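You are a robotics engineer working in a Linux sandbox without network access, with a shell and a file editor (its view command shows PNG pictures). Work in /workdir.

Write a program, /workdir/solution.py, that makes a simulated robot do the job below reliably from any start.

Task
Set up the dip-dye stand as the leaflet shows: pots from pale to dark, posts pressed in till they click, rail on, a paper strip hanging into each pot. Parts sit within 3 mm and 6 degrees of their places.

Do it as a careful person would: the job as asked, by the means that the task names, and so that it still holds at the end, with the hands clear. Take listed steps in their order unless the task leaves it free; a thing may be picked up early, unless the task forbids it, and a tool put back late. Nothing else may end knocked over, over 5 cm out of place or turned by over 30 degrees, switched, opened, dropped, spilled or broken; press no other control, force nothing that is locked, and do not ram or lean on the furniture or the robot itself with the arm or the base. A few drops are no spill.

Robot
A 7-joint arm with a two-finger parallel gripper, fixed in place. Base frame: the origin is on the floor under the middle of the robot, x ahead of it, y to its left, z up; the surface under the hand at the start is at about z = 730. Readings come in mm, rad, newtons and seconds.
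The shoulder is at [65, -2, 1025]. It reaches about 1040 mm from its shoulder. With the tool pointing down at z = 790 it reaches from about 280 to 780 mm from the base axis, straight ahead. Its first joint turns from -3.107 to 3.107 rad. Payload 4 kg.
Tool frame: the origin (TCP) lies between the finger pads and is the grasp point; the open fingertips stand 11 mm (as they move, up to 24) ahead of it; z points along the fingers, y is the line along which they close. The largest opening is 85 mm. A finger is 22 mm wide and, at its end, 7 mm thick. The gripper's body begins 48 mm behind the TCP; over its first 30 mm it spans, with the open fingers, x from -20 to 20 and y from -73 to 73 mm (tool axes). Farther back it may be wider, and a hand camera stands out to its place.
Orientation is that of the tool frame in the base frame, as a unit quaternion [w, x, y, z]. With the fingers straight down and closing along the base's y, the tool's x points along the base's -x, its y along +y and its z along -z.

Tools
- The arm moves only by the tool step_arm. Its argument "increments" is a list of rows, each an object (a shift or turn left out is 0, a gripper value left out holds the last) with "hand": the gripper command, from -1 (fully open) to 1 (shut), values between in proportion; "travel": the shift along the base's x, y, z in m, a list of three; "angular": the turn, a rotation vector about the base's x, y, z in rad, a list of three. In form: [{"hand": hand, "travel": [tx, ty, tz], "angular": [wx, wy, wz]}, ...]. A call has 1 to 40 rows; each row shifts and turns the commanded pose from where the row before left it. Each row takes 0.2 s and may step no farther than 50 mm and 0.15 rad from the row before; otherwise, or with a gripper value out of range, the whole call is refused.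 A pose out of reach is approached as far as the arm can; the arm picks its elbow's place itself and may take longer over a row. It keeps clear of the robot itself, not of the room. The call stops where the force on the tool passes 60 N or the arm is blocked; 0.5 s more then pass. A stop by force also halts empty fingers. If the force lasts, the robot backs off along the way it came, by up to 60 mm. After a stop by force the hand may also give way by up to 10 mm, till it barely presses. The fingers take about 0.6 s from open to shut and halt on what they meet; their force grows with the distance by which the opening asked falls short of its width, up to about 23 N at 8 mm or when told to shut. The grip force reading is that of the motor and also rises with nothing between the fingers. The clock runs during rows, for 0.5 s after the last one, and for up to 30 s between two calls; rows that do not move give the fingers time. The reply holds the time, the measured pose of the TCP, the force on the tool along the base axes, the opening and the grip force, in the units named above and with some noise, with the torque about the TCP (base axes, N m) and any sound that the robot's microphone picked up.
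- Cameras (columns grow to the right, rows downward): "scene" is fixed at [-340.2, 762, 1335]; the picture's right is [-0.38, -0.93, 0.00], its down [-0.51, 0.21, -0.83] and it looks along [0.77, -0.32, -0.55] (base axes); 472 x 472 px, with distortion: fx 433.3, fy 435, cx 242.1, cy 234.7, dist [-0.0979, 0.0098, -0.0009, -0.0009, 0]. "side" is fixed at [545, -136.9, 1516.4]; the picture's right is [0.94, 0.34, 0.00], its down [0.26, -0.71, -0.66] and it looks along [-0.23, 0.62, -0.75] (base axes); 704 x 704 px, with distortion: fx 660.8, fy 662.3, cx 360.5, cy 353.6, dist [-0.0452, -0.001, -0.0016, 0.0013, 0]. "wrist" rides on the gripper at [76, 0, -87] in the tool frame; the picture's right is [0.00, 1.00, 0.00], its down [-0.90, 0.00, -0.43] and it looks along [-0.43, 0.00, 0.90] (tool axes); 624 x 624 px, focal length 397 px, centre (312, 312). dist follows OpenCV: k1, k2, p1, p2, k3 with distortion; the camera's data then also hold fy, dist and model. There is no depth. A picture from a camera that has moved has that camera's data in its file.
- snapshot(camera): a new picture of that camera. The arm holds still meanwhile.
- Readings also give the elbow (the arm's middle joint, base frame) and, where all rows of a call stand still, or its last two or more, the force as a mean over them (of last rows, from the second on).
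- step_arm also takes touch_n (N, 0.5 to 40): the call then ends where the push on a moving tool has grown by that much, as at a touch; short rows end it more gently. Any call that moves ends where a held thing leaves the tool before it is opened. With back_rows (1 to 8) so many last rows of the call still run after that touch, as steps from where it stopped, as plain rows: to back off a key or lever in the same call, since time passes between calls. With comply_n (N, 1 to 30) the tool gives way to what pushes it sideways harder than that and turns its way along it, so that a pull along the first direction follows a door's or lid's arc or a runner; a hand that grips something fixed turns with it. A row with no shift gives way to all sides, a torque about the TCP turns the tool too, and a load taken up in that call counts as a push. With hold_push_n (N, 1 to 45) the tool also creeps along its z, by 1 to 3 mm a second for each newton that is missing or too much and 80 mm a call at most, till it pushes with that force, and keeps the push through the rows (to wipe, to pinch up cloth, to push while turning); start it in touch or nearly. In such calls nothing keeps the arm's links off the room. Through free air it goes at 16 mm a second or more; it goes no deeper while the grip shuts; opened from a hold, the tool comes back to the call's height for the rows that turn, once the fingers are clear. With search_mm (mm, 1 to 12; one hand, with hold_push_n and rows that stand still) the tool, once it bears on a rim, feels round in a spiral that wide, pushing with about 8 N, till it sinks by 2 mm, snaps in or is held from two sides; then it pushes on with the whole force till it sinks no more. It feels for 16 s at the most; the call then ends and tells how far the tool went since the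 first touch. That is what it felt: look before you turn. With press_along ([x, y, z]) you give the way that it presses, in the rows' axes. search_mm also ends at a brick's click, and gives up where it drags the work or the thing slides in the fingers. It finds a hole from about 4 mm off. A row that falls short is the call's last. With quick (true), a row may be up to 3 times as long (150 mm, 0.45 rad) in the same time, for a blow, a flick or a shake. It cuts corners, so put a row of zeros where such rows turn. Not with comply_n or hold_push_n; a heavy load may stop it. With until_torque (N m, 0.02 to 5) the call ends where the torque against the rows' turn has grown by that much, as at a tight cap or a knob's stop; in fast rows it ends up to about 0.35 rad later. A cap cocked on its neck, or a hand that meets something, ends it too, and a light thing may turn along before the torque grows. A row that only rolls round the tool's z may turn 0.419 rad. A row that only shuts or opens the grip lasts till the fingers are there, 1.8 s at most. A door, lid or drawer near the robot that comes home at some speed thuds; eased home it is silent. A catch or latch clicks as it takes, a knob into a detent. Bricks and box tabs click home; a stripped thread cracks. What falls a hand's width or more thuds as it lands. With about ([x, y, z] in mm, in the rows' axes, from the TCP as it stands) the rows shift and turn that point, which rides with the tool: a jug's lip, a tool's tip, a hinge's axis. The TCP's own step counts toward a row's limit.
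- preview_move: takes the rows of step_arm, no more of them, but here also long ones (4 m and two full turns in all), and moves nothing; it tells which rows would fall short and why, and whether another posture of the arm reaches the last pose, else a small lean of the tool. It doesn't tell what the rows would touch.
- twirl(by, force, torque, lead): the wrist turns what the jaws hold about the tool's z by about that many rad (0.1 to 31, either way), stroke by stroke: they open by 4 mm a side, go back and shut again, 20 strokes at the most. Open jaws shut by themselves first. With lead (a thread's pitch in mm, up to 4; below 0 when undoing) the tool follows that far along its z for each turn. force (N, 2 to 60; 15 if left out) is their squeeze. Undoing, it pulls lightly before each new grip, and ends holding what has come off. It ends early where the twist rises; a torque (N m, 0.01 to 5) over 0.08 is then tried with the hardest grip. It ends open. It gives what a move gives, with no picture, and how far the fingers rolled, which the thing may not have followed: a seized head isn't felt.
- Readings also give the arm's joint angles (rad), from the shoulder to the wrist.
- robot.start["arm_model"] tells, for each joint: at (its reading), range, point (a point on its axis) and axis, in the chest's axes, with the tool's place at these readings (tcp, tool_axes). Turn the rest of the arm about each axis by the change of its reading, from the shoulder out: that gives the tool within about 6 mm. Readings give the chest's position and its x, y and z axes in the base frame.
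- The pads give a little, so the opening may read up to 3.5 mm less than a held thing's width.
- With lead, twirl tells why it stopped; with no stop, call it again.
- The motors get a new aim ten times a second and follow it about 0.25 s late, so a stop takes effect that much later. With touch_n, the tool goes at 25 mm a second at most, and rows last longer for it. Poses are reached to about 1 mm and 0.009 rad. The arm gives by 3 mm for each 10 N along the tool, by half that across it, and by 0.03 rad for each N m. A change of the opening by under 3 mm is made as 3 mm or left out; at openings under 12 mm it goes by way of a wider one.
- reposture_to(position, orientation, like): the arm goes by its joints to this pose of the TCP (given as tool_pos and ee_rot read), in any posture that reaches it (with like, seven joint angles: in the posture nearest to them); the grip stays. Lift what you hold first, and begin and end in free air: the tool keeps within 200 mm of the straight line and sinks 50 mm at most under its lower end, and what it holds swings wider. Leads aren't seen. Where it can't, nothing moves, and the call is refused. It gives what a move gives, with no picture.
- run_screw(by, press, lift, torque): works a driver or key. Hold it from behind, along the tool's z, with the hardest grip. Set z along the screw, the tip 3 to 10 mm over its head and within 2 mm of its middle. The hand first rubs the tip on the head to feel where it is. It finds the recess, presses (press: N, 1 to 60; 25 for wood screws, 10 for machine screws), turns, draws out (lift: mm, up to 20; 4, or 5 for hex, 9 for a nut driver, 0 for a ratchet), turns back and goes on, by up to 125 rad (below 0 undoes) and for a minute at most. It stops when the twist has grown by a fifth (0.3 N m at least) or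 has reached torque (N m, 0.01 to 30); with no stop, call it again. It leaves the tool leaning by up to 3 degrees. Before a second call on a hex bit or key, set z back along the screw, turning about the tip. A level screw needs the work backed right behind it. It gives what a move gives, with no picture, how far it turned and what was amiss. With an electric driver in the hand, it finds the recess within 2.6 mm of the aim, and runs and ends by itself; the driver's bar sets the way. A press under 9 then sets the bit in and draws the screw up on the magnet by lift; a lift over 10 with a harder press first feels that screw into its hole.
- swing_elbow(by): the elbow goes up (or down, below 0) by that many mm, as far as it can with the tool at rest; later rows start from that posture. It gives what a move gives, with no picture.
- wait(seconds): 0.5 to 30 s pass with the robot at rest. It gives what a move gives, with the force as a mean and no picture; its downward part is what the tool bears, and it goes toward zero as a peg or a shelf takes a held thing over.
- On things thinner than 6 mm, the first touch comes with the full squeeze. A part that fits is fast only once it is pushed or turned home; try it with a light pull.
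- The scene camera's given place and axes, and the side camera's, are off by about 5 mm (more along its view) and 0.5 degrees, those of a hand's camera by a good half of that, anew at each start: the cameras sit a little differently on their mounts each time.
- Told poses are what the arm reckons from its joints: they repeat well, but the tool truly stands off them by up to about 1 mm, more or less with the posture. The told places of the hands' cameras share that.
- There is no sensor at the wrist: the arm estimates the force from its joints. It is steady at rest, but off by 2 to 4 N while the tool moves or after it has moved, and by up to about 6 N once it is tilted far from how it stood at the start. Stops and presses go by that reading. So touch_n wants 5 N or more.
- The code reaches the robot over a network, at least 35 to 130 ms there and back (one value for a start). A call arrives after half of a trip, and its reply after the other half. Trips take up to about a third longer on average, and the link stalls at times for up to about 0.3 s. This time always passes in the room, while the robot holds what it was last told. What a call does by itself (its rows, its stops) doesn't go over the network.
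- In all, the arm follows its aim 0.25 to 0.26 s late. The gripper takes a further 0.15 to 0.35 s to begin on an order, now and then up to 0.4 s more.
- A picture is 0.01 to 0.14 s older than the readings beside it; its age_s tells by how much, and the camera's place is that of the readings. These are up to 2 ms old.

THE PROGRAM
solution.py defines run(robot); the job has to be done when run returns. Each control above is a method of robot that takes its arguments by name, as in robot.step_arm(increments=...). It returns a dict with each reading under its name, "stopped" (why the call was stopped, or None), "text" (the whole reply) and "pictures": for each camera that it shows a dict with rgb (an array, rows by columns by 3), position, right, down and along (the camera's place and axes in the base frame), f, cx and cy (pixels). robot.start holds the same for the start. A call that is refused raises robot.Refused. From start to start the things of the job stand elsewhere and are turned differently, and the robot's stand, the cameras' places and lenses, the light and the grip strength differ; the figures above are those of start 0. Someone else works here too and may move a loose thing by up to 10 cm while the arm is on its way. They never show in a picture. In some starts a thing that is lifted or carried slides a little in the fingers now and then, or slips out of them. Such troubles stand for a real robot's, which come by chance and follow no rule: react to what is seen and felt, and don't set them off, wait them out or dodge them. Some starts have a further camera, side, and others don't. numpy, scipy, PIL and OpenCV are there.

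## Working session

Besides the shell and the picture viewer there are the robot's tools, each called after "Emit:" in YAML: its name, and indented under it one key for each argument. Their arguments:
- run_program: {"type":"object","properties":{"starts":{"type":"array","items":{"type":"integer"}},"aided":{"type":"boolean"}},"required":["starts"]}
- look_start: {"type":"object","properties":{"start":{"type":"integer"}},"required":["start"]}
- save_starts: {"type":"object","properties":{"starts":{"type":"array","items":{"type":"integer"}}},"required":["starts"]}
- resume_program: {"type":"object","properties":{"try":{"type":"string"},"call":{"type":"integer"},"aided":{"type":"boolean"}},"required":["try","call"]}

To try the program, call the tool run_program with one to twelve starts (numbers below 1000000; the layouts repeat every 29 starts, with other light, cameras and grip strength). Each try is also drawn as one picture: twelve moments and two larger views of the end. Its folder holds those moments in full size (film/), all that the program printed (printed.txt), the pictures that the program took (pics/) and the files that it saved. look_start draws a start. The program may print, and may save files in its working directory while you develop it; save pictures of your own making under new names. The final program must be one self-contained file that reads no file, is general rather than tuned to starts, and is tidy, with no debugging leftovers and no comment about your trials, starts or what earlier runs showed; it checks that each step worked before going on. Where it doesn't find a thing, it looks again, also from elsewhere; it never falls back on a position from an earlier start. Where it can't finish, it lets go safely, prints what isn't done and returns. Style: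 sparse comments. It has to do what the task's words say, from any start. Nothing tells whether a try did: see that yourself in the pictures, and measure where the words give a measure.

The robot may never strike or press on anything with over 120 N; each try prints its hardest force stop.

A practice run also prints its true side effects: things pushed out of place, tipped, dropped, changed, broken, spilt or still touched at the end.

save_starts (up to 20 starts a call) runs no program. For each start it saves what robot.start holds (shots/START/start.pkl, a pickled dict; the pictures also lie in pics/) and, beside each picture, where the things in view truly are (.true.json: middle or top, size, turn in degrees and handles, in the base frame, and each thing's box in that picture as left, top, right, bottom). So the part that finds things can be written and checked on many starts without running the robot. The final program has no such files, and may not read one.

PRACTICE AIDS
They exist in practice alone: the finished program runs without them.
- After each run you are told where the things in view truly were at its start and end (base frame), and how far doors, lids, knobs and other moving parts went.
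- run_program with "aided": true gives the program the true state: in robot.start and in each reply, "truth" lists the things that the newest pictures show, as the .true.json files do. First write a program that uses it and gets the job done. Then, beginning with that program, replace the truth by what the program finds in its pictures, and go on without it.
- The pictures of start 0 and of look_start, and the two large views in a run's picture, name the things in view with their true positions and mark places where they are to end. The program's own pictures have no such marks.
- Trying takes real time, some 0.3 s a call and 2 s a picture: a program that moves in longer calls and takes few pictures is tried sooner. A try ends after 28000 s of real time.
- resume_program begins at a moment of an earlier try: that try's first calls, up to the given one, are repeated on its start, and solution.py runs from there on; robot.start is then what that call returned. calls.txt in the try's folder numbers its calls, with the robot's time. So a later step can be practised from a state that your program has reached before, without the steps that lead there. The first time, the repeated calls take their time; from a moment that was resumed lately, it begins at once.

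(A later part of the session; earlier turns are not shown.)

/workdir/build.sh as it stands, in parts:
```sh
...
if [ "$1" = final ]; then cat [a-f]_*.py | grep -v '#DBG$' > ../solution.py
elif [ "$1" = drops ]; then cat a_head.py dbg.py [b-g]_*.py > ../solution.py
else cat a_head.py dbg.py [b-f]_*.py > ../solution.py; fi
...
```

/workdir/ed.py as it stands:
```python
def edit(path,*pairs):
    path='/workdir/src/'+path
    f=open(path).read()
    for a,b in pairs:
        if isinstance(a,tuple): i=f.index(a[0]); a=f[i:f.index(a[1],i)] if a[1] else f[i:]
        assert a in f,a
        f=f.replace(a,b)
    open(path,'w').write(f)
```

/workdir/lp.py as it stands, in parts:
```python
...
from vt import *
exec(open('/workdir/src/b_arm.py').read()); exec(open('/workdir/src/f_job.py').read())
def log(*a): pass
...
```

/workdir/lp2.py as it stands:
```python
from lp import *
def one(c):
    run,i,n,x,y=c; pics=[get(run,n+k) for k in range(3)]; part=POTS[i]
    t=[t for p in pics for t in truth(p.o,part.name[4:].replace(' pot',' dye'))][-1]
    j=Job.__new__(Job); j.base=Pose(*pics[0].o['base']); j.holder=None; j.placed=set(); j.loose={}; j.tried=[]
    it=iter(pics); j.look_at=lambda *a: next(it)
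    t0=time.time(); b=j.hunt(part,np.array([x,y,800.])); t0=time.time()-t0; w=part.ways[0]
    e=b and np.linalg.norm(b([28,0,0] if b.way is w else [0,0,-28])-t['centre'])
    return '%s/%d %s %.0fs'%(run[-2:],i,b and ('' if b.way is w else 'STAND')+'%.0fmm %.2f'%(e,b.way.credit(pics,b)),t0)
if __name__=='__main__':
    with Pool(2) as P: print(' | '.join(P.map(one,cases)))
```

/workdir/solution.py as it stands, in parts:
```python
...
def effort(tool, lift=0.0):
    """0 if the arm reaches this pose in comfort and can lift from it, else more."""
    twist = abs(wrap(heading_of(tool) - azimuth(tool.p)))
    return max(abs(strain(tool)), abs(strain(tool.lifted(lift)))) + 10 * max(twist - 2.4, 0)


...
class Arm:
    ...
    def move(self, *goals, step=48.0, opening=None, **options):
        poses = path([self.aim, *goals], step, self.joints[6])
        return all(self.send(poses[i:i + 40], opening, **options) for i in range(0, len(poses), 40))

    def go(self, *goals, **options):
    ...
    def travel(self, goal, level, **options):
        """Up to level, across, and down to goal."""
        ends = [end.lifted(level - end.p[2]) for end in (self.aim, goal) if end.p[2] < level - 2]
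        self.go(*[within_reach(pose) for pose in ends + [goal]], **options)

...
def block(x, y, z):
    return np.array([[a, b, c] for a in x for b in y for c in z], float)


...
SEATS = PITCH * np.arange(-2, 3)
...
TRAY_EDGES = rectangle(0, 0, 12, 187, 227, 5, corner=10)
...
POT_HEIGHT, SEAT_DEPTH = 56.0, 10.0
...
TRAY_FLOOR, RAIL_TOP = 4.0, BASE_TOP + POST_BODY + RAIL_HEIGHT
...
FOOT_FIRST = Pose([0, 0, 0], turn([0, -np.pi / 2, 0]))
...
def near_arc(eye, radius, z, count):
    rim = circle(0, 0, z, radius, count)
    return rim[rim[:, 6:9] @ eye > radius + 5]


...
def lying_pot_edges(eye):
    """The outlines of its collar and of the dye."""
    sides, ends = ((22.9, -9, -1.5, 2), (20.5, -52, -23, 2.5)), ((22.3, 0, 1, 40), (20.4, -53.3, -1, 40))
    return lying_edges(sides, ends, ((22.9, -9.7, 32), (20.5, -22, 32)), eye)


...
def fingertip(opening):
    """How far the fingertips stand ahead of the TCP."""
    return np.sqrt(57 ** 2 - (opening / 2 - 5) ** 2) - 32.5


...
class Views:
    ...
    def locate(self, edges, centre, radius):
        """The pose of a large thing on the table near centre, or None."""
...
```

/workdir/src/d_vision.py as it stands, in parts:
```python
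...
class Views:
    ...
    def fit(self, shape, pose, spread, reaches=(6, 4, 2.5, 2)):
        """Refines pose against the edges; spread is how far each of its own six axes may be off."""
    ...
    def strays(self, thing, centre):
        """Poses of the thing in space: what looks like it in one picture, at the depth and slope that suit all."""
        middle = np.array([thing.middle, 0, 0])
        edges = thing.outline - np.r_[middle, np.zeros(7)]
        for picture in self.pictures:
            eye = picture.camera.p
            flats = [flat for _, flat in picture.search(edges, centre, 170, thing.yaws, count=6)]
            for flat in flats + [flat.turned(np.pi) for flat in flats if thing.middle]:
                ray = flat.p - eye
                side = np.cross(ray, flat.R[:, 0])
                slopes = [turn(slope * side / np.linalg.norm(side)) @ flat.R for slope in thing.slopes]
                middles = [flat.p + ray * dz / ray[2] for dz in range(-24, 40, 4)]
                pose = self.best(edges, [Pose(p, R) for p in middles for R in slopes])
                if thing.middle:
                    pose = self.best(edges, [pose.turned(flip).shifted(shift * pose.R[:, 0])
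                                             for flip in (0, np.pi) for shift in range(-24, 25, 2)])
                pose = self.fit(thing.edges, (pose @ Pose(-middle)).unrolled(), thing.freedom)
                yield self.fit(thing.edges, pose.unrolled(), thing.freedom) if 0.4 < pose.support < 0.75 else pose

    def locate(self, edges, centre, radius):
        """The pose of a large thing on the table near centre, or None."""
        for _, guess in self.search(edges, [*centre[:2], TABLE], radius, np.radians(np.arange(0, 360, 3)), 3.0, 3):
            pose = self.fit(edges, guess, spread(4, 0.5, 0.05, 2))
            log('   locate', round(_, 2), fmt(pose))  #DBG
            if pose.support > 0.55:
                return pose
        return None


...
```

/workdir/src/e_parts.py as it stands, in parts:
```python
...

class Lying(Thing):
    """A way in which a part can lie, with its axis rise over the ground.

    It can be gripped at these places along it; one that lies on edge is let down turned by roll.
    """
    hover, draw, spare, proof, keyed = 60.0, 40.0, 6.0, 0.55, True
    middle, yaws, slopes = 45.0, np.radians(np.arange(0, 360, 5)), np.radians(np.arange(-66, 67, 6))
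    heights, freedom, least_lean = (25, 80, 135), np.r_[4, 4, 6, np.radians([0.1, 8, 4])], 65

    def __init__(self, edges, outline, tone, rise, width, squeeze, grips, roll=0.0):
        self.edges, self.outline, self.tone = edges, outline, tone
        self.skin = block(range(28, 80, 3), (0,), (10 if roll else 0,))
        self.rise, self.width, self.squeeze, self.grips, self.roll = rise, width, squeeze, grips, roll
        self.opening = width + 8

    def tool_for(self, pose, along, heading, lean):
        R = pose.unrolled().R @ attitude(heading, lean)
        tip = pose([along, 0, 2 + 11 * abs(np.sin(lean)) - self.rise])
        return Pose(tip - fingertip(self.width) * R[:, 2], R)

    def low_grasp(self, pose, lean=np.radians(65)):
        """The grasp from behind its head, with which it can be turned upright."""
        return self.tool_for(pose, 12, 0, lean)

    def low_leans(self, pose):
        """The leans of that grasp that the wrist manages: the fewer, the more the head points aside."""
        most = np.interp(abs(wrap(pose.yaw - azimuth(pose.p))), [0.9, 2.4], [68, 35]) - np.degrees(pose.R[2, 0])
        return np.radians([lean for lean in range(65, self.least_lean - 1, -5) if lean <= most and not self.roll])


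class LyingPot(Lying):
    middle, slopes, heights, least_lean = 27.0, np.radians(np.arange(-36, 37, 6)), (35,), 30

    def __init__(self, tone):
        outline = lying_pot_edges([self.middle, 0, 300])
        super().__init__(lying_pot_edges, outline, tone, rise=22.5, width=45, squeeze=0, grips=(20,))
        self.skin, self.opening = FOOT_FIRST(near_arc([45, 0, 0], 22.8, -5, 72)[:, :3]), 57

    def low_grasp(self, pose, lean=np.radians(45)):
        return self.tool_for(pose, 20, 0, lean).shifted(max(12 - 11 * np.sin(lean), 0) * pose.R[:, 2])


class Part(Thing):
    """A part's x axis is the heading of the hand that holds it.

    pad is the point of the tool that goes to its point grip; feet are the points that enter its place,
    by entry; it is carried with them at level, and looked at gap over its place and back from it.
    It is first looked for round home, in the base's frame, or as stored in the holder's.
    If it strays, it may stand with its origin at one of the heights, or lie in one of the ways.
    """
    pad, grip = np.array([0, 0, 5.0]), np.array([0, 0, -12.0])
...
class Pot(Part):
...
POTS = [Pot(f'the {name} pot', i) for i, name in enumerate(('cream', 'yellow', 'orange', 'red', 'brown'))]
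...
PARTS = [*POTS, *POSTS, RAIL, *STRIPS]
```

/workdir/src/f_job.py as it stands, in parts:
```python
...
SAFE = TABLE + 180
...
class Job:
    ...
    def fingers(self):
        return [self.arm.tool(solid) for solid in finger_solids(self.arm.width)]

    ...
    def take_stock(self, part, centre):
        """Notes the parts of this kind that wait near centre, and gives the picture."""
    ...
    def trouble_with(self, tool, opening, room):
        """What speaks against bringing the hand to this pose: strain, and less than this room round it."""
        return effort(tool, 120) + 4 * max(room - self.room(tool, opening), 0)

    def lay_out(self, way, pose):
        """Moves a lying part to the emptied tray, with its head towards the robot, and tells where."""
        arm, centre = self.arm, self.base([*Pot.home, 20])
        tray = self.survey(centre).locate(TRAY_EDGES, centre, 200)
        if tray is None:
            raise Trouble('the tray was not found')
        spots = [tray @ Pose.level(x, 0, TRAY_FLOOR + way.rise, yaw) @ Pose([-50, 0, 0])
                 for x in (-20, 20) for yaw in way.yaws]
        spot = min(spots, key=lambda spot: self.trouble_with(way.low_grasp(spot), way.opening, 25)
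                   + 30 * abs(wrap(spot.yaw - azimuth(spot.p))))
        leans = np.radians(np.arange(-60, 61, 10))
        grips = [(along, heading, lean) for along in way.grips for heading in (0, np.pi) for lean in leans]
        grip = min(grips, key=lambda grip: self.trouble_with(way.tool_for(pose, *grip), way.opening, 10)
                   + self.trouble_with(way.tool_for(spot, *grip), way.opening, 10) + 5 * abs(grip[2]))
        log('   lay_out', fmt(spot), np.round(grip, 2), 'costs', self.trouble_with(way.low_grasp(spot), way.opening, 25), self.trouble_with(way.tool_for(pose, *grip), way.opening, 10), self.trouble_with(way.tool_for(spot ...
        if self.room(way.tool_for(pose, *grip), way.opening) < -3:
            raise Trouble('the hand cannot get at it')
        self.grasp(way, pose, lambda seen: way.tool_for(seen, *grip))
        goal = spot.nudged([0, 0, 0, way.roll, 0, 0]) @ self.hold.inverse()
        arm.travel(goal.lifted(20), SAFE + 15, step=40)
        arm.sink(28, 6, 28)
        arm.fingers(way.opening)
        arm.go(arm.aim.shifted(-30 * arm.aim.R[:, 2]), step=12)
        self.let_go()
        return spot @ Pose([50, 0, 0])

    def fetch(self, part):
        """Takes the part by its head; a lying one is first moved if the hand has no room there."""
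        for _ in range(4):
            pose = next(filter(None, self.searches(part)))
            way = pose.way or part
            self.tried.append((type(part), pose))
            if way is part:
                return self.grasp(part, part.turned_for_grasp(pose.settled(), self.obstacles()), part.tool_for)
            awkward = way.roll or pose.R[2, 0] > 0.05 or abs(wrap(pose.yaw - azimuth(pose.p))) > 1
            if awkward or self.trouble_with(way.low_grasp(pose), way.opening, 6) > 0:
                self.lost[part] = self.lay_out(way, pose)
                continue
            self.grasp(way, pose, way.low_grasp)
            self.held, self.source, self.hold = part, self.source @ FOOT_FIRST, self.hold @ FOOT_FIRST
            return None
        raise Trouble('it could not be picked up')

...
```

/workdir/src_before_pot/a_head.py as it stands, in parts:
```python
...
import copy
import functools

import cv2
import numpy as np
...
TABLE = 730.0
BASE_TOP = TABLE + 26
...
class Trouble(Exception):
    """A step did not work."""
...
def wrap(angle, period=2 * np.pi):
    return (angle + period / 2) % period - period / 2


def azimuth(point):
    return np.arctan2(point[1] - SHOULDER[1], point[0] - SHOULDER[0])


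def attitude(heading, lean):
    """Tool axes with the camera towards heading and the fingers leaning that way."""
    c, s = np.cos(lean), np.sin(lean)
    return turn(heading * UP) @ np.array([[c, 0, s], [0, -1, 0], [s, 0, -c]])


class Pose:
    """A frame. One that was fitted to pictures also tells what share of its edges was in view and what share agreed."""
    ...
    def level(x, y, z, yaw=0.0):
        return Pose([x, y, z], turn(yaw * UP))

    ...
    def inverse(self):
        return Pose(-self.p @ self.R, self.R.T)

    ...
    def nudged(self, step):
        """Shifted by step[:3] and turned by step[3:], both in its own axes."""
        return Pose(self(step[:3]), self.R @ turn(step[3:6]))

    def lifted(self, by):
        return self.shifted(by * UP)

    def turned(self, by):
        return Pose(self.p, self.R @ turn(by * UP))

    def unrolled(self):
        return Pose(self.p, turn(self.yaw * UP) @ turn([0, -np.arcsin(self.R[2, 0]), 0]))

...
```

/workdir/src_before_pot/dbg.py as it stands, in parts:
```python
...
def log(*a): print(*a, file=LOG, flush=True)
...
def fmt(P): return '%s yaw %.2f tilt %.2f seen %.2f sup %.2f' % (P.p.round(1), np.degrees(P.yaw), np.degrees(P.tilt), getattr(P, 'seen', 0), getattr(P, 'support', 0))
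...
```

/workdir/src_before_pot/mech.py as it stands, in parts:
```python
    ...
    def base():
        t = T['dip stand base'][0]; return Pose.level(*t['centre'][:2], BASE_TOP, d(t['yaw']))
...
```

```bash
cd /workdir && sed -i 's/(35,), 30/(47, 24), 30/' src/e_parts.py && OMP_NUM_THREADS=1 python lp2.py
```

```text
87/0 1mm 0.72 23s | 87/1 2mm 0.64 19s | 87/2 0mm 0.67 19s | 88/0 2mm 0.88 9s | 88/1 1mm 0.89 9s | 88/2 1mm 0.63 22s | 88/3 0mm 0.77 19s | 88/4 1mm 0.75 19s | 91/0 STAND2mm 0.74 20s | 91/1 2mm 0.91 9s | 91/2 1mm 0.86 10s | 91/3 1mm 0.72 21s | 91/4 None 19s | 92/0 0mm 0.91 9s | 92/1 1mm 0.94 9s | 92/2 1mm 0.93 11s | 92/3 1mm 0.89 12s | 92/4 1mm 0.76 20s | 93/0 2mm 0.87 9s | 93/1 1mm 0.91 10s | 93/2 1mm 0.77 20s | 93/3 1mm 0.93 7s | 93/4 1mm 0.70 19s | 94/0 2mm 0.90 9s | 94/1 1mm 0.97 8s | 94/2 1mm 0.91 10s | 94/3 2mm 0.77 18s | 94/4 2mm 0.79 18s | 95/0 2mm 0.87 9s | 95/1 2mm 0.67 18s | 95/2 1mm 0.95 8s | 95/3 0mm 0.82 9s | 95/4 1mm 0.70 18s
```

```bash
cd /workdir && python - <<'E'
from ed import edit
edit('d_vision.py',(("                pose = self.fit(thing.edges, (pose @","    def locate"),'''                yield self.fit(thing.edges, (pose @ Pose(-middle)).unrolled(), thing.freedom, (6, 6, 4, 2.5, 2, 2))

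'''))
E
OMP_NUM_THREADS=1 python lp2.py; ls *.py
```

```text
87/0 1mm 0.72 20s | 87/1 2mm 0.64 20s | 87/2 0mm 0.67 19s | 88/0 2mm 0.89 9s | 88/1 1mm 0.88 9s | 88/2 2mm 0.64 19s | 88/3 0mm 0.77 20s | 88/4 1mm 0.76 19s | 91/0 STAND2mm 0.74 19s | 91/1 2mm 0.90 8s | 91/2 1mm 0.86 9s | 91/3 1mm 0.72 18s | 91/4 2mm 0.59 18s | 92/0 0mm 0.91 8s | 92/1 1mm 0.94 8s | 92/2 1mm 0.92 8s | 92/3 1mm 0.89 8s | 92/4 1mm 0.76 18s | 93/0 2mm 0.86 8s | 93/1 1mm 0.90 9s | 93/2 1mm 0.77 18s | 93/3 1mm 0.93 9s | 93/4 1mm 0.69 18s | 94/0 2mm 0.90 9s | 94/1 1mm 0.97 9s | 94/2 1mm 0.91 8s | 94/3 2mm 0.76 18s | 94/4 2mm 0.79 19s | 95/0 2mm 0.86 9s | 95/1 2mm 0.66 20s | 95/2 1mm 0.95 10s | 95/3 0mm 0.82 9s | 95/4 1mm 0.69 18s
bias.py
cal1.py
cols.py
cols2.py
cols3.py
cs.py
dev.py
ed.py
errs.py
evh.py
hs.py
hs2.py
hsv.py
lib0.py
lp.py
lp2.py
meas.py
meas2.py
pk.py
rp.py
seeh.py
sh.py
show.py
show2.py
slides.py
solution.py
solution_10of12.py
solution_24of24.py
st.py
v1.py
v2.py
v3.py
v4.py
vt.py
```

```bash
cd /workdir && python - <<'E'
from ed import edit
edit('a_head.py',("import functools\n","import functools\nimport itertools\n"))
edit('e_parts.py',
(('class Lying','class Part'),'''class Lying(Thing):
    """A way in which a part can lie, with its axis rise over the ground.

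    It can be gripped at grips along it; one that lies on edge is put down turned by roll.
    """
    hover, draw, spare, proof, keyed = 60.0, 40.0, 6.0, 0.55, True
    middle, yaws, slopes = 45.0, np.radians(np.arange(0, 360, 5)), np.radians(np.arange(-66, 67, 6))
    heights, freedom = (25, 80, 135), np.r_[4, 4, 6, np.radians([0.1, 8, 4])]

    def __init__(self, edges, outline, tone, rise, width, squeeze, grips, roll=0.0):
        self.edges, self.outline, self.tone = edges, outline, tone
        self.skin = block(range(28, 80, 3), (0,), (10 if roll else 0,))
        self.rise, self.width, self.squeeze, self.grips, self.roll = rise, width, squeeze, grips, roll
        self.opening = width + 8

    def tool_for(self, pose, along, heading, lean):
        R = pose.R @ attitude(heading, lean)
        tip = pose([along, 0, max(2 + 11 * abs(np.sin(lean)) - self.rise, -11)])
        return Pose(tip - fingertip(self.width) * R[:, 2], R)

    def low_grasp(self, pose):
        """The grasp from behind its head, with which it can be turned upright."""
        return self.tool_for(pose, 12, 0, np.radians(65))

    def awkward(self, pose):
        """Whether it has to be moved first, whatever the room round it."""
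        return self.roll or pose.R[2, 0] > 0.05 or abs(wrap(pose.yaw - azimuth(pose.p))) > 1

    def spots(self, tray, job):
        """Where to put it on the tray: with its head towards the robot, and room for the hand."""
        spots = [tray @ Pose.level(x, 0, TRAY_FLOOR + self.rise, yaw) @ Pose([-50, 0, 0])
                 for x in (-20, 20) for yaw in self.yaws]
        return [min(spots, key=lambda spot: job.trouble_with(self.low_grasp(spot), self.opening, 25)
                    + 30 * abs(wrap(spot.yaw - azimuth(spot.p))))]


class LyingPot(Lying):
    middle, slopes, heights = 27.0, np.radians(np.arange(-36, 37, 6)), (47, 24)

    def __init__(self, tone):
        outline = lying_pot_edges([self.middle, 0, 300])
        super().__init__(lying_pot_edges, outline, tone, rise=22.5, width=45, squeeze=0, grips=(14,))
        self.skin, self.opening = FOOT_FIRST(near_arc([45, 0, 0], 22.8, -5, 72)[:, :3]), 59

    def awkward(self, pose):
        return True

    def spots(self, tray, job):
        """Where to stand it on the tray: as far as may be from the other pots."""
        spots = [tray.nudged([x, y, TRAY_FLOOR + POT_HEIGHT, 0, 0, 0]) for x in (-55, 0, 55) for y in (-70, 0, 70)]
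        rooms = [min([75, *map(spot.apart, job.loose[Pot])]) for spot in spots]
        return [spot.turned(yaw) @ FOOT_FIRST.inverse()
                for spot, room in zip(spots, rooms) if room > max(rooms) - 5 for yaw in self.yaws[::4]]


'''))
edit('f_job.py',
(('    def lay_out','        if self.room(way.tool_for(pose'),'''    def lay_out(self, way, pose):
        """Moves a lying part to the tray, where it can be taken by its head, and tells where."""
        arm, centre = self.arm, self.base([*Pot.home, 20])
        tray = self.take_stock(POTS[0], centre).locate(TRAY_EDGES, centre, 200)
        if tray is None:
            raise Trouble('the tray was not found')

        @functools.cache
        def cost(grip, at):
            tool = way.tool_for(at, *grip)
            return self.trouble_with(tool, way.opening, 10) + 6 * (1 + tool.R[2, 2])

        grips = itertools.product(way.grips, (0, np.pi), np.radians(np.arange(-60, 61, 10)))
        grip, spot = min(itertools.product(grips, way.spots(tray, self)),
                         key=lambda move: cost(move[0], pose) + cost(*move))
        log('   lay_out', fmt(spot), np.round(grip, 2), 'costs', cost(grip, pose), cost(grip, spot))  #DBG
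'''),
("        if self.room(way.tool_for(pose, *grip), way.opening) < -3:","        if min(self.room(way.tool_for(at, *grip), way.opening) for at in (pose, spot)) < -3:"),
('''            awkward = way.roll or pose.R[2, 0] > 0.05 or abs(wrap(pose.yaw - azimuth(pose.p))) > 1
            if awkward or self''','''            if way.awkward(pose) or self'''))
E
cat > src/h_dbg.py <<'E'


RNG = np.random.default_rng()
DROPS = {int(RNG.integers(0, 2)), int(RNG.integers(2, 5))}
_deliver = Job.deliver
def deliver(self, part):
    k = PARTS.index(part)
    if k not in DROPS: return _deliver(self, part)
    DROPS.discard(k)
    arm = self.arm
    xy = [(SEATS[k] + RNG.uniform(0, 60), RNG.uniform(-25, 25)), (RNG.uniform(-170, 100), -90), (SEATS[k] + 30, 72)][RNG.choice([0, 0, 1, 1, 2])]
    at = self.base([*xy, 0])
    ground = BASE_TOP if abs(xy[1]) < 80 else TABLE
    for _ in range(300):
        head = azimuth(at) + RNG.uniform(-1.5, 1.5)
        goal = Pose([at[0], at[1], ground + 60], attitude(head, np.radians(RNG.choice([-35, 68]))))
        if effort(goal, 100) == 0 and self.room(goal, 75) > 5: break
    arm.travel(Pose(goal.lifted(120).p, attitude(head, 0.3)), SAFE + 30, step=30)
    arm.go(goal.lifted(100), goal, step=20)
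    arm.fingers(75)
    arm.go(goal.lifted(100), step=30)
    log('DROPPED', part.name, np.round(xy), np.degrees(head - azimuth(at)))
    arm.width = 0
    raise Trouble('dropped')
Job.deliver = deliver
_pending = Job.pending
Job.pending = lambda self: [p for p in _pending(self) if p in POTS]
E
cd src && cat a_head.py dbg.py [b-f]_*.py h_dbg.py > ../solution.py; cat ../rec.sh
```

```text
#!/bin/bash
# recovery digest
awk '/DROPPED|left the tool/{on=1} /^PART .* 0$/{if(on)print "   ...ok"; on=0} on' $1/log.txt | grep -E "${2:-DROPPED|PART|TROUBLE|stray|lay_out|recognise \[|held \[|slid|fingers|short|stopped in|TOUCH|sits|heard|ok$|locate}" | sed 's/ q \[.*\] t / t /; s/ err \[.* F / F /; s/np.float64//g; s/ \+/ /g; s/the commanded pose is now the measured one//' | cut -c1-${3:-190}
```

Emit:
run_program:
  starts: [96,97,98,99,87,89]
  aided: true

```text
start 96: the program ran to its end; ended at 512 s after 151 calls; force stops 0; side effects: none; picture: runs/031_start96/film.png
truly, at the start (base frame, mm): dip stand base middle [365.0, 419.0, 743.0], turned -40.0 degrees; cream dye pot middle [231.0, 646.0, 762.0], turned -44.0 degrees; yellow dye pot middle [69.0, 609.0, 762.0], turned -44.0 degrees; orange dye pot middle [133.0, 546.0, 762.0], turned -44.0 degrees; red dye pot middle [167.0, 709.0, 762.0], turned -44.0 degrees; brown dye pot middle [150.0, 628.0, 762.0], turned -44.0 degrees; slotted rail middle [461.0, 474.0, 736.0], turned -44.0 degrees; paper strip middle [572.0, 98.0, 796.0], turned -48.0 degrees; paper strip middle [603.0, 126.0, 796.0], turned -48.0 degrees; paper strip middle [635.0, 154.0, 796.0], turned -48.0 degrees; paper strip middle [666.0, 182.0, 796.0], turned -48.0 degrees; paper strip middle [698.0, 209.0, 796.0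], turned -48.0 degrees; rail post middle [547.0, 200.0, 799.0], turned -48.0 degrees; rail post middle [599.0, 246.0, 799.0], turned -48.0 degrees; strip holder middle [605.0, 187.0, 780.0], turned -48.0 degrees
truly, at the end (base frame, mm): dip stand base middle [365.0, 419.0, 743.0], turned -40.0 degrees; cream dye pot middle [279.0, 491.0, 774.0], turned 21.0 degrees; yellow dye pot middle [363.0, 407.0, 775.0], turned -19.0 degrees; orange dye pot middle [133.0, 546.0, 762.0], turned -44.0 degrees; red dye pot middle [167.0, 709.0, 762.0], turned -44.0 degrees; brown dye pot middle [150.0, 628.0, 762.0], turned -44.0 degrees; slotted rail middle [461.0, 474.0, 736.0], turned -44.0 degrees; paper strip middle [572.0, 98.0, 796.0], turned -48.0 degrees; paper strip middle [603.0, 126.0, 796.0], turned -48.0 degrees; paper strip middle [635.0, 154.0, 796.0], turned -48.0 degrees; paper strip middle [666.0, 182.0, 796.0], turned -48.0 degrees; paper strip middle [698.0, 209.0, 796.0], turned -48.0 degrees; rail post middle [547.0, 200.0, 799.0], turned -48.0 degrees; rail post middle [599.0, 246.0, 799.0], turned -48.0 degrees; strip holder middle [605.0, 187.0, 780.0], turned -48.0 degrees
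TROUBLE the yellow pot dropped
TROUBLE the yellow pot row 1 steps farther than a row can; nothing moved
Stopped: it was not found
Not done: the yellow pot, the orange pot, the red pot, the brown pot

start 97: the program ran to its end; ended at 843 s after 297 calls; force stops 0; side effects: none; picture: runs/031_start97/film.png
truly, at the start (base frame, mm): dip stand base middle [215.0, 462.0, 743.0], turned -34.0 degrees; cream dye pot middle [91.0, 718.0, 762.0], turned -47.0 degrees; yellow dye pot middle [-72.0, 688.0, 762.0], turned -47.0 degrees; orange dye pot middle [-11.0, 622.0, 762.0], turned -47.0 degrees; red dye pot middle [30.0, 784.0, 762.0], turned -47.0 degrees; brown dye pot middle [9.0, 703.0, 762.0], turned -47.0 degrees; slotted rail middle [294.0, 552.0, 736.0], turned -43.0 degrees; paper strip middle [411.0, 179.0, 796.0], turned -60.0 degrees; paper strip middle [448.0, 200.0, 796.0], turned -60.0 degrees; paper strip middle [484.0, 221.0, 796.0], turned -60.0 degrees; paper strip middle [520.0, 242.0, 796.0], turned -60.0 degrees; paper strip middle [557.0, 263.0, 796.0], turned -60.0 degrees; rail post middle [407.0, 284.0, 799.0], turned -60.0 degrees; rail post middle [468.0, 319.0, 799.0], turned -60.0 degrees; dye tray middle [9.0, 703.0, 736.0], turned -47.0 degrees
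truly, at the end (base frame, mm): dip stand base middle [215.0, 462.0, 743.0], turned -34.0 degrees; cream dye pot middle [122.0, 524.0, 774.0], turned 11.0 degrees; yellow dye pot middle [168.0, 493.0, 774.0], turned 2.0 degrees; orange dye pot middle [215.0, 462.0, 774.0], turned 5.0 degrees; red dye pot middle [282.0, 517.0, 753.0], turned -125.0 degrees; brown dye pot middle [9.0, 703.0, 762.0], turned -47.0 degrees; slotted rail middle [294.0, 553.0, 736.0], turned -42.0 degrees; paper strip middle [411.0, 179.0, 796.0], turned -60.0 degrees; paper strip middle [448.0, 200.0, 796.0], turned -60.0 degrees; paper strip middle [484.0, 221.0, 796.0], turned -60.0 degrees; paper strip middle [520.0, 242.0, 796.0], turned -60.0 degrees; paper strip middle [557.0, 263.0, 796.0], turned -60.0 degrees; rail post middle [407.0, 284.0, 799.0], turned -60.0 degrees; rail post middle [468.0, 319.0, 799.0], turned -60.0 degrees; dye tray middle [9.0, 703.0, 736.0], turned -47.0 degrees
TROUBLE the cream pot the arm was stopped on its way
TROUBLE the cream pot it is not where it was
TROUBLE the red pot dropped
TROUBLE the red pot the arm was stopped on its way
TROUBLE the red pot the hand cannot get at it
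TROUBLE the red pot the hand cannot get at it
TROUBLE the red pot it is not where it was
TROUBLE the red pot it is not where it was
TROUBLE the red pot the arm was stopped on its way
Stopped: the arm was stopped on its way
Not done: the red pot, the brown pot

start 98: the program ran to its end; ended at 475 s after 194 calls; force stops 0; side effects: none; picture: runs/031_start98/film.png
truly, at the start (base frame, mm): dip stand base middle [389.0, 425.0, 743.0], turned -31.0 degrees; cream dye pot middle [261.0, 694.0, 762.0], turned -44.0 degrees; yellow dye pot middle [99.0, 655.0, 762.0], turned -44.0 degrees; orange dye pot middle [164.0, 593.0, 762.0], turned -44.0 degrees; red dye pot middle [196.0, 756.0, 762.0], turned -44.0 degrees; brown dye pot middle [180.0, 674.0, 762.0], turned -44.0 degrees; slotted rail middle [489.0, 504.0, 736.0], turned -44.0 degrees; paper strip middle [609.0, 135.0, 796.0], turned -45.0 degrees; paper strip middle [639.0, 165.0, 796.0], turned -45.0 degrees; paper strip middle [668.0, 194.0, 796.0], turned -45.0 degrees; paper strip middle [698.0, 224.0, 796.0], turned -45.0 degrees; paper strip middle [728.0, 254.0, 796.0], turned -45.0 degrees; rail post middle [578.0, 235.0, 799.0], turned -45.0 degrees; rail post middle [627.0, 285.0, 799.0], turned -45.0 degrees; strip holder middle [636.0, 226.0, 780.0], turned -45.0 degrees
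truly, at the end (base frame, mm): dip stand base middle [389.0, 425.0, 743.0], turned -31.0 degrees; cream dye pot middle [292.0, 482.0, 774.0], turned 15.0 degrees; yellow dye pot middle [341.0, 453.0, 774.0], turned -131.0 degrees; orange dye pot middle [389.0, 425.0, 774.0], turned 25.0 degrees; red dye pot middle [437.0, 396.0, 774.0], turned -68.0 degrees; brown dye pot middle [484.0, 367.0, 774.0], turned 25.0 degrees; slotted rail middle [489.0, 504.0, 736.0], turned -44.0 degrees; paper strip middle [609.0, 135.0, 796.0], turned -45.0 degrees; paper strip middle [639.0, 165.0, 796.0], turned -45.0 degrees; paper strip middle [668.0, 194.0, 796.0], turned -45.0 degrees; paper strip middle [698.0, 224.0, 796.0], turned -45.0 degrees; paper strip middle [728.0, 254.0, 796.0], turned -45.0 degrees; rail post middle [578.0, 235.0, 799.0], turned -45.0 degrees; rail post middle [627.0, 285.0, 799.0], turned -45.0 degrees; strip holder middle [636.0, 226.0, 780.0], turned -45.0 degrees; dip stand leaflet middle [618.0, 676.0, 863.0], turned -53.0 degrees
TROUBLE the cream pot it is not where it was
TROUBLE the yellow pot dropped
TROUBLE the yellow pot row 1 steps farther than a row can; nothing moved
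TROUBLE the red pot dropped
The stand is set up.

start 99: the program ran to its end; ended at 370 s after 170 calls; force stops 0; side effects: none; picture: runs/031_start99/film.png
truly, at the start (base frame, mm): dip stand base middle [403.0, 435.0, 743.0], turned -52.0 degrees; cream dye pot middle [285.0, 697.0, 762.0], turned -49.0 degrees; yellow dye pot middle [121.0, 672.0, 762.0], turned -49.0 degrees; orange dye pot middle [180.0, 605.0, 762.0], turned -49.0 degrees; red dye pot middle [226.0, 765.0, 762.0], turned -49.0 degrees; brown dye pot middle [203.0, 685.0, 762.0], turned -49.0 degrees; slotted rail middle [480.0, 512.0, 736.0], turned -44.0 degrees; paper strip middle [594.0, 137.0, 796.0], turned -49.0 degrees; paper strip middle [626.0, 165.0, 796.0], turned -49.0 degrees; paper strip middle [658.0, 192.0, 796.0], turned -49.0 degrees; paper strip middle [690.0, 220.0, 796.0], turned -49.0 degrees; paper strip middle [721.0, 247.0, 796.0], turned -49.0 degrees; rail post middle [571.0, 240.0, 799.0], turned -49.0 degrees; rail post middle [624.0, 286.0, 799.0], turned -49.0 degrees; strip holder middle [628.0, 226.0, 780.0], turned -49.0 degrees
truly, at the end (base frame, mm): dip stand base middle [403.0, 435.0, 743.0], turned -52.0 degrees; cream dye pot middle [335.0, 524.0, 774.0], turned -110.0 degrees; yellow dye pot middle [369.0, 479.0, 774.0], turned -7.0 degrees; orange dye pot middle [404.0, 435.0, 774.0], turned 81.0 degrees; red dye pot middle [437.0, 389.0, 774.0], turned 1.0 degrees; brown dye pot middle [472.0, 346.0, 774.0], turned 0.0 degrees; slotted rail middle [480.0, 512.0, 736.0], turned -44.0 degrees; paper strip middle [594.0, 137.0, 796.0], turned -49.0 degrees; paper strip middle [626.0, 165.0, 796.0], turned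 -49.0 degrees; paper strip middle [658.0, 192.0, 796.0], turned -49.0 degrees; paper strip middle [690.0, 220.0, 796.0], turned -49.0 degrees; paper strip middle [721.0, 247.0, 796.0], turned -49.0 degrees; rail post middle [571.0, 240.0, 799.0], turned -49.0 degrees; rail post middle [624.0, 286.0, 799.0], turned -49.0 degrees; dip stand leaflet middle [624.0, 655.0, 863.0], turned -45.0 degrees; strip holder middle [628.0, 226.0, 780.0], turned -49.0 degrees
TROUBLE the cream pot dropped
TROUBLE the cream pot the arm fell short
TROUBLE the orange pot dropped
The stand is set up.

start 87: the program ran to its end; ended at 688 s after 265 calls; force stops 0; side effects: none; picture: runs/031_start87/film.png
truly, at the start (base frame, mm): dip stand base middle [351.0, 461.0, 743.0], turned -42.0 degrees; cream dye pot middle [234.0, 708.0, 762.0], turned -46.0 degrees; yellow dye pot middle [70.0, 676.0, 762.0], turned -46.0 degrees; orange dye pot middle [132.0, 611.0, 762.0], turned -46.0 degrees; red dye pot middle [171.0, 773.0, 762.0], turned -46.0 degrees; brown dye pot middle [152.0, 692.0, 762.0], turned -46.0 degrees; slotted rail middle [437.0, 555.0, 736.0], turned -48.0 degrees; paper strip middle [577.0, 168.0, 796.0], turned -43.0 degrees; paper strip middle [606.0, 199.0, 796.0], turned -43.0 degrees; paper strip middle [634.0, 230.0, 796.0], turned -43.0 degrees; paper strip middle [663.0, 260.0, 796.0], turned -43.0 degrees; paper strip middle [692.0, 291.0, 796.0], turned -43.0 degrees; rail post middle [543.0, 267.0, 799.0], turned -43.0 degrees; rail post middle [590.0, 319.0, 799.0], turned -43.0 degrees; strip holder middle [601.0, 260.0, 780.0], turned -43.0 degrees
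truly, at the end (base frame, mm): dip stand base middle [351.0, 461.0, 743.0], turned -42.0 degrees; cream dye pot middle [267.0, 536.0, 774.0], turned 16.0 degrees; yellow dye pot middle [309.0, 498.0, 774.0], turned -35.0 degrees; orange dye pot middle [351.0, 461.0, 774.0], turned 9.0 degrees; red dye pot middle [393.0, 424.0, 774.0], turned 11.0 degrees; brown dye pot middle [152.0, 692.0, 762.0], turned -46.0 degrees; slotted rail middle [437.0, 555.0, 736.0], turned -48.0 degrees; paper strip middle [577.0, 168.0, 796.0], turned -43.0 degrees; paper strip middle [606.0, 199.0, 796.0], turned -43.0 degrees; paper strip middle [634.0, 230.0, 796.0], turned -43.0 degrees; paper strip middle [663.0, 260.0, 796.0], turned -43.0 degrees; paper strip middle [692.0, 291.0, 796.0], turned -43.0 degrees; rail post middle [543.0, 267.0, 799.0], turned -43.0 degrees; rail post middle [590.0, 319.0, 799.0], turned -43.0 degrees; strip holder middle [601.0, 260.0, 780.0], turned -43.0 degrees
TROUBLE the cream pot it is not where it was
TROUBLE the cream pot it is not where it was
TROUBLE the yellow pot dropped
Stopped: it was not found
Not done: the brown pot

start 89: the program ran to its end; ended at 379 s after 174 calls; force stops 0; side effects: none; picture: runs/031_start89/film.png
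truly, at the start (base frame, mm): dip stand base middle [246.0, 508.0, 743.0], turned -49.0 degrees; cream dye pot middle [116.0, 750.0, 762.0], turned -49.0 degrees; yellow dye pot middle [-49.0, 725.0, 762.0], turned -49.0 degrees; orange dye pot middle [11.0, 658.0, 762.0], turned -49.0 degrees; red dye pot middle [57.0, 818.0, 762.0], turned -49.0 degrees; brown dye pot middle [34.0, 738.0, 762.0], turned -49.0 degrees; slotted rail middle [355.0, 565.0, 736.0], turned -51.0 degrees; paper strip middle [456.0, 204.0, 796.0], turned -56.0 degrees; paper strip middle [491.0, 228.0, 796.0], turned -56.0 degrees; paper strip middle [526.0, 252.0, 796.0], turned -56.0 degrees; paper strip middle [560.0, 276.0, 796.0], turned -56.0 degrees; paper strip middle [595.0, 299.0, 796.0], turned -56.0 degrees; rail post middle [444.0, 309.0, 799.0], turned -56.0 degrees; rail post middle [502.0, 348.0, 799.0], turned -56.0 degrees; strip holder middle [500.0, 289.0, 780.0], turned -56.0 degrees
truly, at the end (base frame, mm): dip stand base middle [246.0, 508.0, 743.0], turned -49.0 degrees; cream dye pot middle [173.0, 593.0, 774.0], turned -4.0 degrees; yellow dye pot middle [209.0, 550.0, 774.0], turned -63.0 degrees; orange dye pot middle [246.0, 509.0, 774.0], turned -12.0 degrees; red dye pot middle [282.0, 466.0, 774.0], turned 53.0 degrees; brown dye pot middle [319.0, 423.0, 774.0], turned -10.0 degrees; slotted rail middle [355.0, 565.0, 736.0], turned -51.0 degrees; paper strip middle [456.0, 204.0, 796.0], turned -56.0 degrees; paper strip middle [491.0, 228.0, 796.0], turned -56.0 degrees; paper strip middle [526.0, 252.0, 796.0], turned -56.0 degrees; paper strip middle [560.0, 276.0, 796.0], turned -56.0 degrees; paper strip middle [595.0, 299.0, 796.0], turned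 -56.0 degrees; rail post middle [444.0, 309.0, 799.0], turned -56.0 degrees; rail post middle [502.0, 348.0, 799.0], turned -56.0 degrees; dip stand leaflet middle [448.0, 725.0, 863.0], turned -54.0 degrees; dye tray middle [34.0, 738.0, 736.0], turned -49.0 degrees
TROUBLE the yellow pot dropped
TROUBLE the red pot dropped
The stand is set up.
```

```bash
cd /workdir && grep -n "PART\|   pot \|costs\|TROUBLE\|recognise \[" runs/031_start87/log.txt | cut -c1-170 | head -90
```

```text
1:PART the cream pot 0
14:   costs [[], [], [], [], []]
18:   pot 0.95 [171.2 772.9 790.3] yaw 0.00 tilt 0.00 seen 1.00 sup 0.70 [230.6   90.03  86.72]
19:   pot 0.93 [151.5 691.6 788.6] yaw 0.00 tilt 0.00 seen 1.00 sup 0.91 [119.99  86.12  83.28]
20:   pot 0.92 [132.  610.3 790.4] yaw 0.00 tilt 0.00 seen 1.00 sup 0.62 [254.93 167.71  62.71]
21:   pot 0.92 [ 68.9 675.7 789.7] yaw 0.00 tilt 0.00 seen 1.00 sup 0.75 [254.8  240.07  52.19]
22:   pot 0.87 [232.8 707.2 792.2] yaw -0.00 tilt 0.00 seen 1.00 sup 0.52 [255.76 255.81 254.78]
23:   pot 0.34 [306.  669.1 789.9] yaw -0.00 tilt 0.00 seen 1.00 sup 0.31 [106.5  112.51 106.17]
24:   pot 0.34 [ 87.3 891.  789.3] yaw 0.00 tilt 0.00 seen 1.00 sup 0.32 [130.21 139.08 146.84]
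25:   pot 0.32 [372.3 788.9 790. ] yaw -0.00 tilt 0.00 seen 1.00 sup 0.32 [149.21 158.73 162.54]
26:   pot 0.31 [252.1 544.5 790.6] yaw 0.00 tilt 0.00 seen 0.62 sup 0.37 [206.18 177.31 136.51]
27:   costs [[31.0, 34.0, 11.0, 21.0], [14.0, 2.0, 36.0, 65.0], [1.0, 30.0, 27.0, 22.0], [33.0, 93.0, 12.0, 2.0], [37.0, 54.0, 3.0, 22.0]]
30:   pot 0.77 [234.6 707.3 790.3] yaw -0.00 tilt 0.00 seen 1.00 sup 0.53 [255.3  255.31 254.16]
31:   pot 0.71 [274.  528.3 790.5] yaw -0.00 tilt 0.00 seen 1.00 sup 0.45 [186.4  157.54 119.67]
32:   pot 0.7 [350.6 461.1 790.7] yaw -0.00 tilt 0.00 seen 1.00 sup 0.47 [188.19 161.01 123.76]
33:   pot 0.69 [312.7 494.8 790.7] yaw -0.00 tilt 0.00 seen 1.00 sup 0.42 [190.29 164.62 124.94]
34:   pot 0.68 [431.2 391.4 791.6] yaw 0.00 tilt 0.00 seen 1.00 sup 0.44 [215.02 190.33 148.82]
35:   pot 0.67 [388.3 427.2 790.8] yaw -0.00 tilt 0.00 seen 1.00 sup 0.46 [187.04 160.34 122.39]
36:   pot 0.38 [165.3 558.2 789.9] yaw -0.00 tilt 0.00 seen 1.00 sup 0.48 [69.12 84.77 90.63]
37:   pot 0.35 [640.9 532.5 790.1] yaw 0.00 tilt 0.00 seen 1.00 sup 0.19 [106.36  89.17  65.7 ]
38:   pot 0.34 [577.9 614.7 790.6] yaw -0.00 tilt 0.00 seen 0.96 sup 0.32 [108.6   89.73  67.46]
39:   pot 0.34 [253.9 677.  790.1] yaw 0.00 tilt 0.00 seen 1.00 sup 0.35 [ 59.23  86.82 120.39]
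40:   costs [[], [], [], [], []]
43:   pot 0.94 [132.2 611.2 791.6] yaw -0.00 tilt 0.00 seen 1.00 sup 0.82 [255.02 164.34  61.27]
44:   pot 0.94 [171.5 773.1 789.5] yaw 0.00 tilt 0.00 seen 1.00 sup 0.73 [222.42  84.11  78.83]
45:   pot 0.93 [151.8 691.7 788.3] yaw -0.00 tilt 0.00 seen 1.00 sup 0.84 [117.5   84.48  81.58]
46:   pot 0.91 [ 69.3 676.1 789.4] yaw 0.00 tilt 0.00 seen 1.00 sup 0.78 [254.94 232.87  49.61]
47:   pot 0.9 [233.1 707.2 791.8] yaw -0.00 tilt 0.00 seen 1.00 sup 0.56 [255.73 255.71 254.72]
48:   pot 0.55 [251.5 543.  791. ] yaw 0.00 tilt 0.00 seen 0.84 sup 0.43 [190.83 164.72 129.82]
49:   pot 0.35 [306.1 665.8 789.6] yaw 0.00 tilt 0.00 seen 1.00 sup 0.38 [ 99.8  105.82  99.92]
50:   pot 0.33 [372.  785.4 790.4] yaw -0.00 tilt 0.00 seen 1.00 sup 0.35 [140.92 150.61 153.99]
51:   pot 0.3 [ 64.4 491.5 790.3] yaw 0.00 tilt 0.00 seen 1.00 sup 0.21 [38.02 41.6  40.69]
52:   pot 0.3 [ 84.8 893.6 789.8] yaw 0.00 tilt 0.00 seen 0.56 sup 0.35 [154.14 167.56 172.19]
53:   costs [[31.0, 35.0, 11.0, 23.0], [15.0, 1.0, 37.0, 67.0], [1.0, 26.0, 28.0, 21.0], [31.0, 87.0, 13.0, 2.0], [37.0, 53.0, 2.0, 22.0]]
56:   pot 0.67 [443.7 374.5 790.7] yaw -0.00 tilt 0.00 seen 1.00 sup 0.48 [217.1  191.28 149.29]
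57:   pot 0.65 [406.1 408.9 790.5] yaw 0.00 tilt 0.00 seen 1.00 sup 0.33 [215.05 188.27 143.06]
58:   pot 0.46 [535.3 263.6 789.8] yaw -0.00 tilt 0.00 seen 1.00 sup 0.33 [168.22 160.25 133.13]
59:   pot 0.42 [577.7 147.5 790.1] yaw 0.00 tilt 0.00 seen 1.00 sup 0.41 [176.89 167.32 135.48]
60:   pot 0.41 [678.6 257.1 790.4] yaw -0.00 tilt 0.00 seen 1.00 sup 0.32 [195.28 183.27 152.78]
61:   pot 0.38 [644.3 222.8 790.6] yaw 0.00 tilt 0.00 seen 1.00 sup 0.33 [196.69 179.43 143.83]
62:   pot 0.36 [709.6 293.7 790.5] yaw -0.00 tilt 0.00 seen 1.00 sup 0.39 [206.81 192.85 161.68]
63:   pot 0.35 [612.  186.7 790.3] yaw -0.00 tilt 0.00 seen 1.00 sup 0.28 [187.9  176.93 145.29]
64:   pot 0.33 [542.5 414.1 789.7] yaw 0.00 tilt 0.00 seen 1.00 sup 0.32 [122.   128.33 120.11]
65:   costs [[], [], [], [], []]
68:   pot 0.94 [133.9 610.2 791.8] yaw 0.00 tilt 0.00 seen 1.00 sup 0.70 [255.58 177.23  63.79]
69:   pot 0.87 [ 71.7 675.5 790.5] yaw -0.00 tilt 0.00 seen 1.00 sup 0.78 [255.61 252.13  44.75]
70:   pot 0.63 [255.4 529.9 790.5] yaw -0.00 tilt 0.00 seen 1.00 sup 0.41 [179.77 159.33 131.33]
71:   pot 0.63 [294.7 495.2 790. ] yaw -0.00 tilt 0.00 seen 1.00 sup 0.34 [206.28 185.26 154.61]
72:   pot 0.62 [334.6 460.5 790.7] yaw 0.00 tilt 0.00 seen 1.00 sup 0.36 [222.7  198.12 160.23]
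73:   pot 0.6 [371.5 428.3 789.7] yaw -0.00 tilt 0.00 seen 1.00 sup 0.39 [199.19 175.1  141.37]
74:   pot 0.46 [405.3 396.5 792.6] yaw 0.00 tilt 0.00 seen 0.82 sup 0.41 [231.25 200.48 160.71]
75:   pot 0.38 [154.  691.6 791.2] yaw -0.00 tilt 0.00 seen 0.40 sup 0.84 [121.51  79.63  69.48]
76:   pot 0.32 [ 90.3 614.4 790.8] yaw -0.00 tilt 0.00 seen 1.00 sup 0.20 [ 55.39  76.47 103.32]
77:   pot 0.32 [136.7 565.1 789.8] yaw 0.00 tilt 0.00 seen 1.00 sup 0.36 [ 65.01  76.13 100.99]
78:   costs [[30.0, 37.0], [10.0, 3.0], [3.0, 39.0], [39.0, 104.0], [39.0, 58.0]]
81:   pot 0.68 [395.8 413.7 791.1] yaw -0.00 tilt 0.00 seen 1.00 sup 0.35 [213.86 190.79 152.39]
82:   pot 0.67 [358.1 447.5 791.1] yaw -0.00 tilt 0.00 seen 1.00 sup 0.42 [219.45 190.33 142.7 ]
83:   pot 0.66 [434.6 379.1 790.3] yaw -0.00 tilt 0.00 seen 1.00 sup 0.36 [196.85 173.45 139.4 ]
84:   pot 0.65 [321.9 477.9 790.6] yaw -0.00 tilt 0.00 seen 1.00 sup 0.40 [201.29 170.84 128.91]
85:   pot 0.38 [576.5 196.3 789.7] yaw -0.00 tilt 0.00 seen 1.00 sup 0.25 [141.29 132.62 105.44]
86:   pot 0.38 [532.2 264.5 790. ] yaw -0.00 tilt 0.00 seen 1.00 sup 0.29 [153.06 141.27 117.39]
87:   pot 0.36 [587.5 143.  789.5] yaw 0.00 tilt 0.00 seen 1.00 sup 0.35 [186.42 171.46 140.52]
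88:   pot 0.35 [621.7 179.3 789.6] yaw 0.00 tilt 0.00 seen 0.95 sup 0.29 [192.39 179.7  145.85]
89:   pot 0.35 [487.8 243.  790.2] yaw 0.00 tilt 0.00 seen 1.00 sup 0.29 [140.93 130.55 111.11]
90:   pot 0.34 [604.2 223.1 789.6] yaw -0.00 tilt 0.00 seen 1.00 sup 0.21 [136.73 132.24 113.66]
91:   costs [[], [], [], [], []]
94:   pot 0.86 [232.9 707.3 789.9] yaw -0.00 tilt 0.00 seen 1.00 sup 0.59 [255.58 255.63 250.63]
95:   pot 0.85 [171.4 772.1 790.6] yaw -0.00 tilt 0.00 seen 1.00 sup 0.80 [213.35  61.88  47.72]
96:   pot 0.85 [151.7 691.7 789.5] yaw 0.00 tilt 0.00 seen 1.00 sup 0.89 [106.03  63.54  50.21]
97:   pot 0.69 [ 70.  676.2 790.3] yaw -0.00 tilt 0.00 seen 0.88 sup 0.80 [252.43 223.57  45.7 ]
98:   pot 0.69 [347.1 476.2 791. ] yaw -0.00 tilt 0.00 seen 1.00 sup 0.46 [189.36 162.07 121.97]
99:   pot 0.65 [306.4 511.4 790.9] yaw -0.00 tilt 0.00 seen 1.00 sup 0.41 [181.69 156.94 116.56]
100:   pot 0.63 [268.1 544.8 790.4] yaw -0.00 tilt 0.00 seen 1.00 sup 0.41 [172.66 145.64 108.44]
101:   pot 0.41 [499.6 717.  789.9] yaw -0.00 tilt 0.00 seen 1.00 sup 0.48 [86.36 78.76 58.42]
102:   pot 0.38 [531.4 661.5 789.9] yaw -0.00 tilt 0.00 seen 1.00 sup 0.41 [76.34 64.84 51.6 ]
103:   pot 0.36 [519.5 682.6 789.8] yaw -0.00 tilt 0.00 seen 1.00 sup 0.46 [81.26 70.85 62.13]
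104:   costs [[36.0, 23.0, 34.0], [1.0, 39.0, 85.0], [24.0, 18.0, 23.0], [82.0, 7.0, 2.0], [52.0, 3.0, 27.0]]
107:   pot 0.75 [406.8 424.9 791.8] yaw -0.00 tilt 0.00 seen 1.00 sup 0.54 [195.96 169.02 126.75]
108:   pot 0.75 [444.8 390.8 791.8] yaw -0.00 tilt 0.00 seen 1.00 sup 0.48 [191.2  163.7  121.55]
109:   pot 0.34 [677.3 306.4 789.5] yaw -0.00 tilt 0.00 seen 1.00 sup 0.33 [122.55 113.65  94.36]
110:   pot 0.3 [506.9 255.  789.7] yaw -0.00 tilt 0.00 seen 1.00 sup 0.30 [148.18 136.36 111.88]
111:   costs [[], [], [], [], []]
114:   pot 0.95 [ 70.9 675.8 789.4] yaw -0.00 tilt 0.00 seen 1.00 sup 0.62 [254.46 228.17  92.  ]
115:   pot 0.92 [133.4 610.5 788.7] yaw -0.00 tilt 0.00 seen 1.00 sup 0.66 [255.62 187.23 137.92]
116:   pot 0.9 [152.8 691.  788.9] yaw -0.00 tilt 0.01 seen 1.00 sup 0.62 [153.37 140.32 150.  ]
117:   pot 0.82 [168.6 768.2 789. ] yaw -0.00 tilt 0.00 seen 1.00 sup 0.53 [130.17  39.97  36.35]
118:   pot 0.55 [238.  534.2 791.7] yaw -0.00 tilt 0.00 seen 1.00 sup 0.41 [167.47 152.34 132.32]
119:   pot 0.39 [112.3 570.8 790. ] yaw 0.00 tilt 0.00 seen 1.00 sup 0.40 [52.21 61.78 77.71]
120:   pot 0.37 [184.8 722.8 789.2] yaw 0.00 tilt 0.00 seen 1.00 sup 0.27 [ 66.52  88.6  118.07]
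121:   pot 0.35 [144.4 744.3 790.2] yaw -0.00 tilt 0.00 seen 1.00 sup 0.36 [55.94 52.18 64.42]
```

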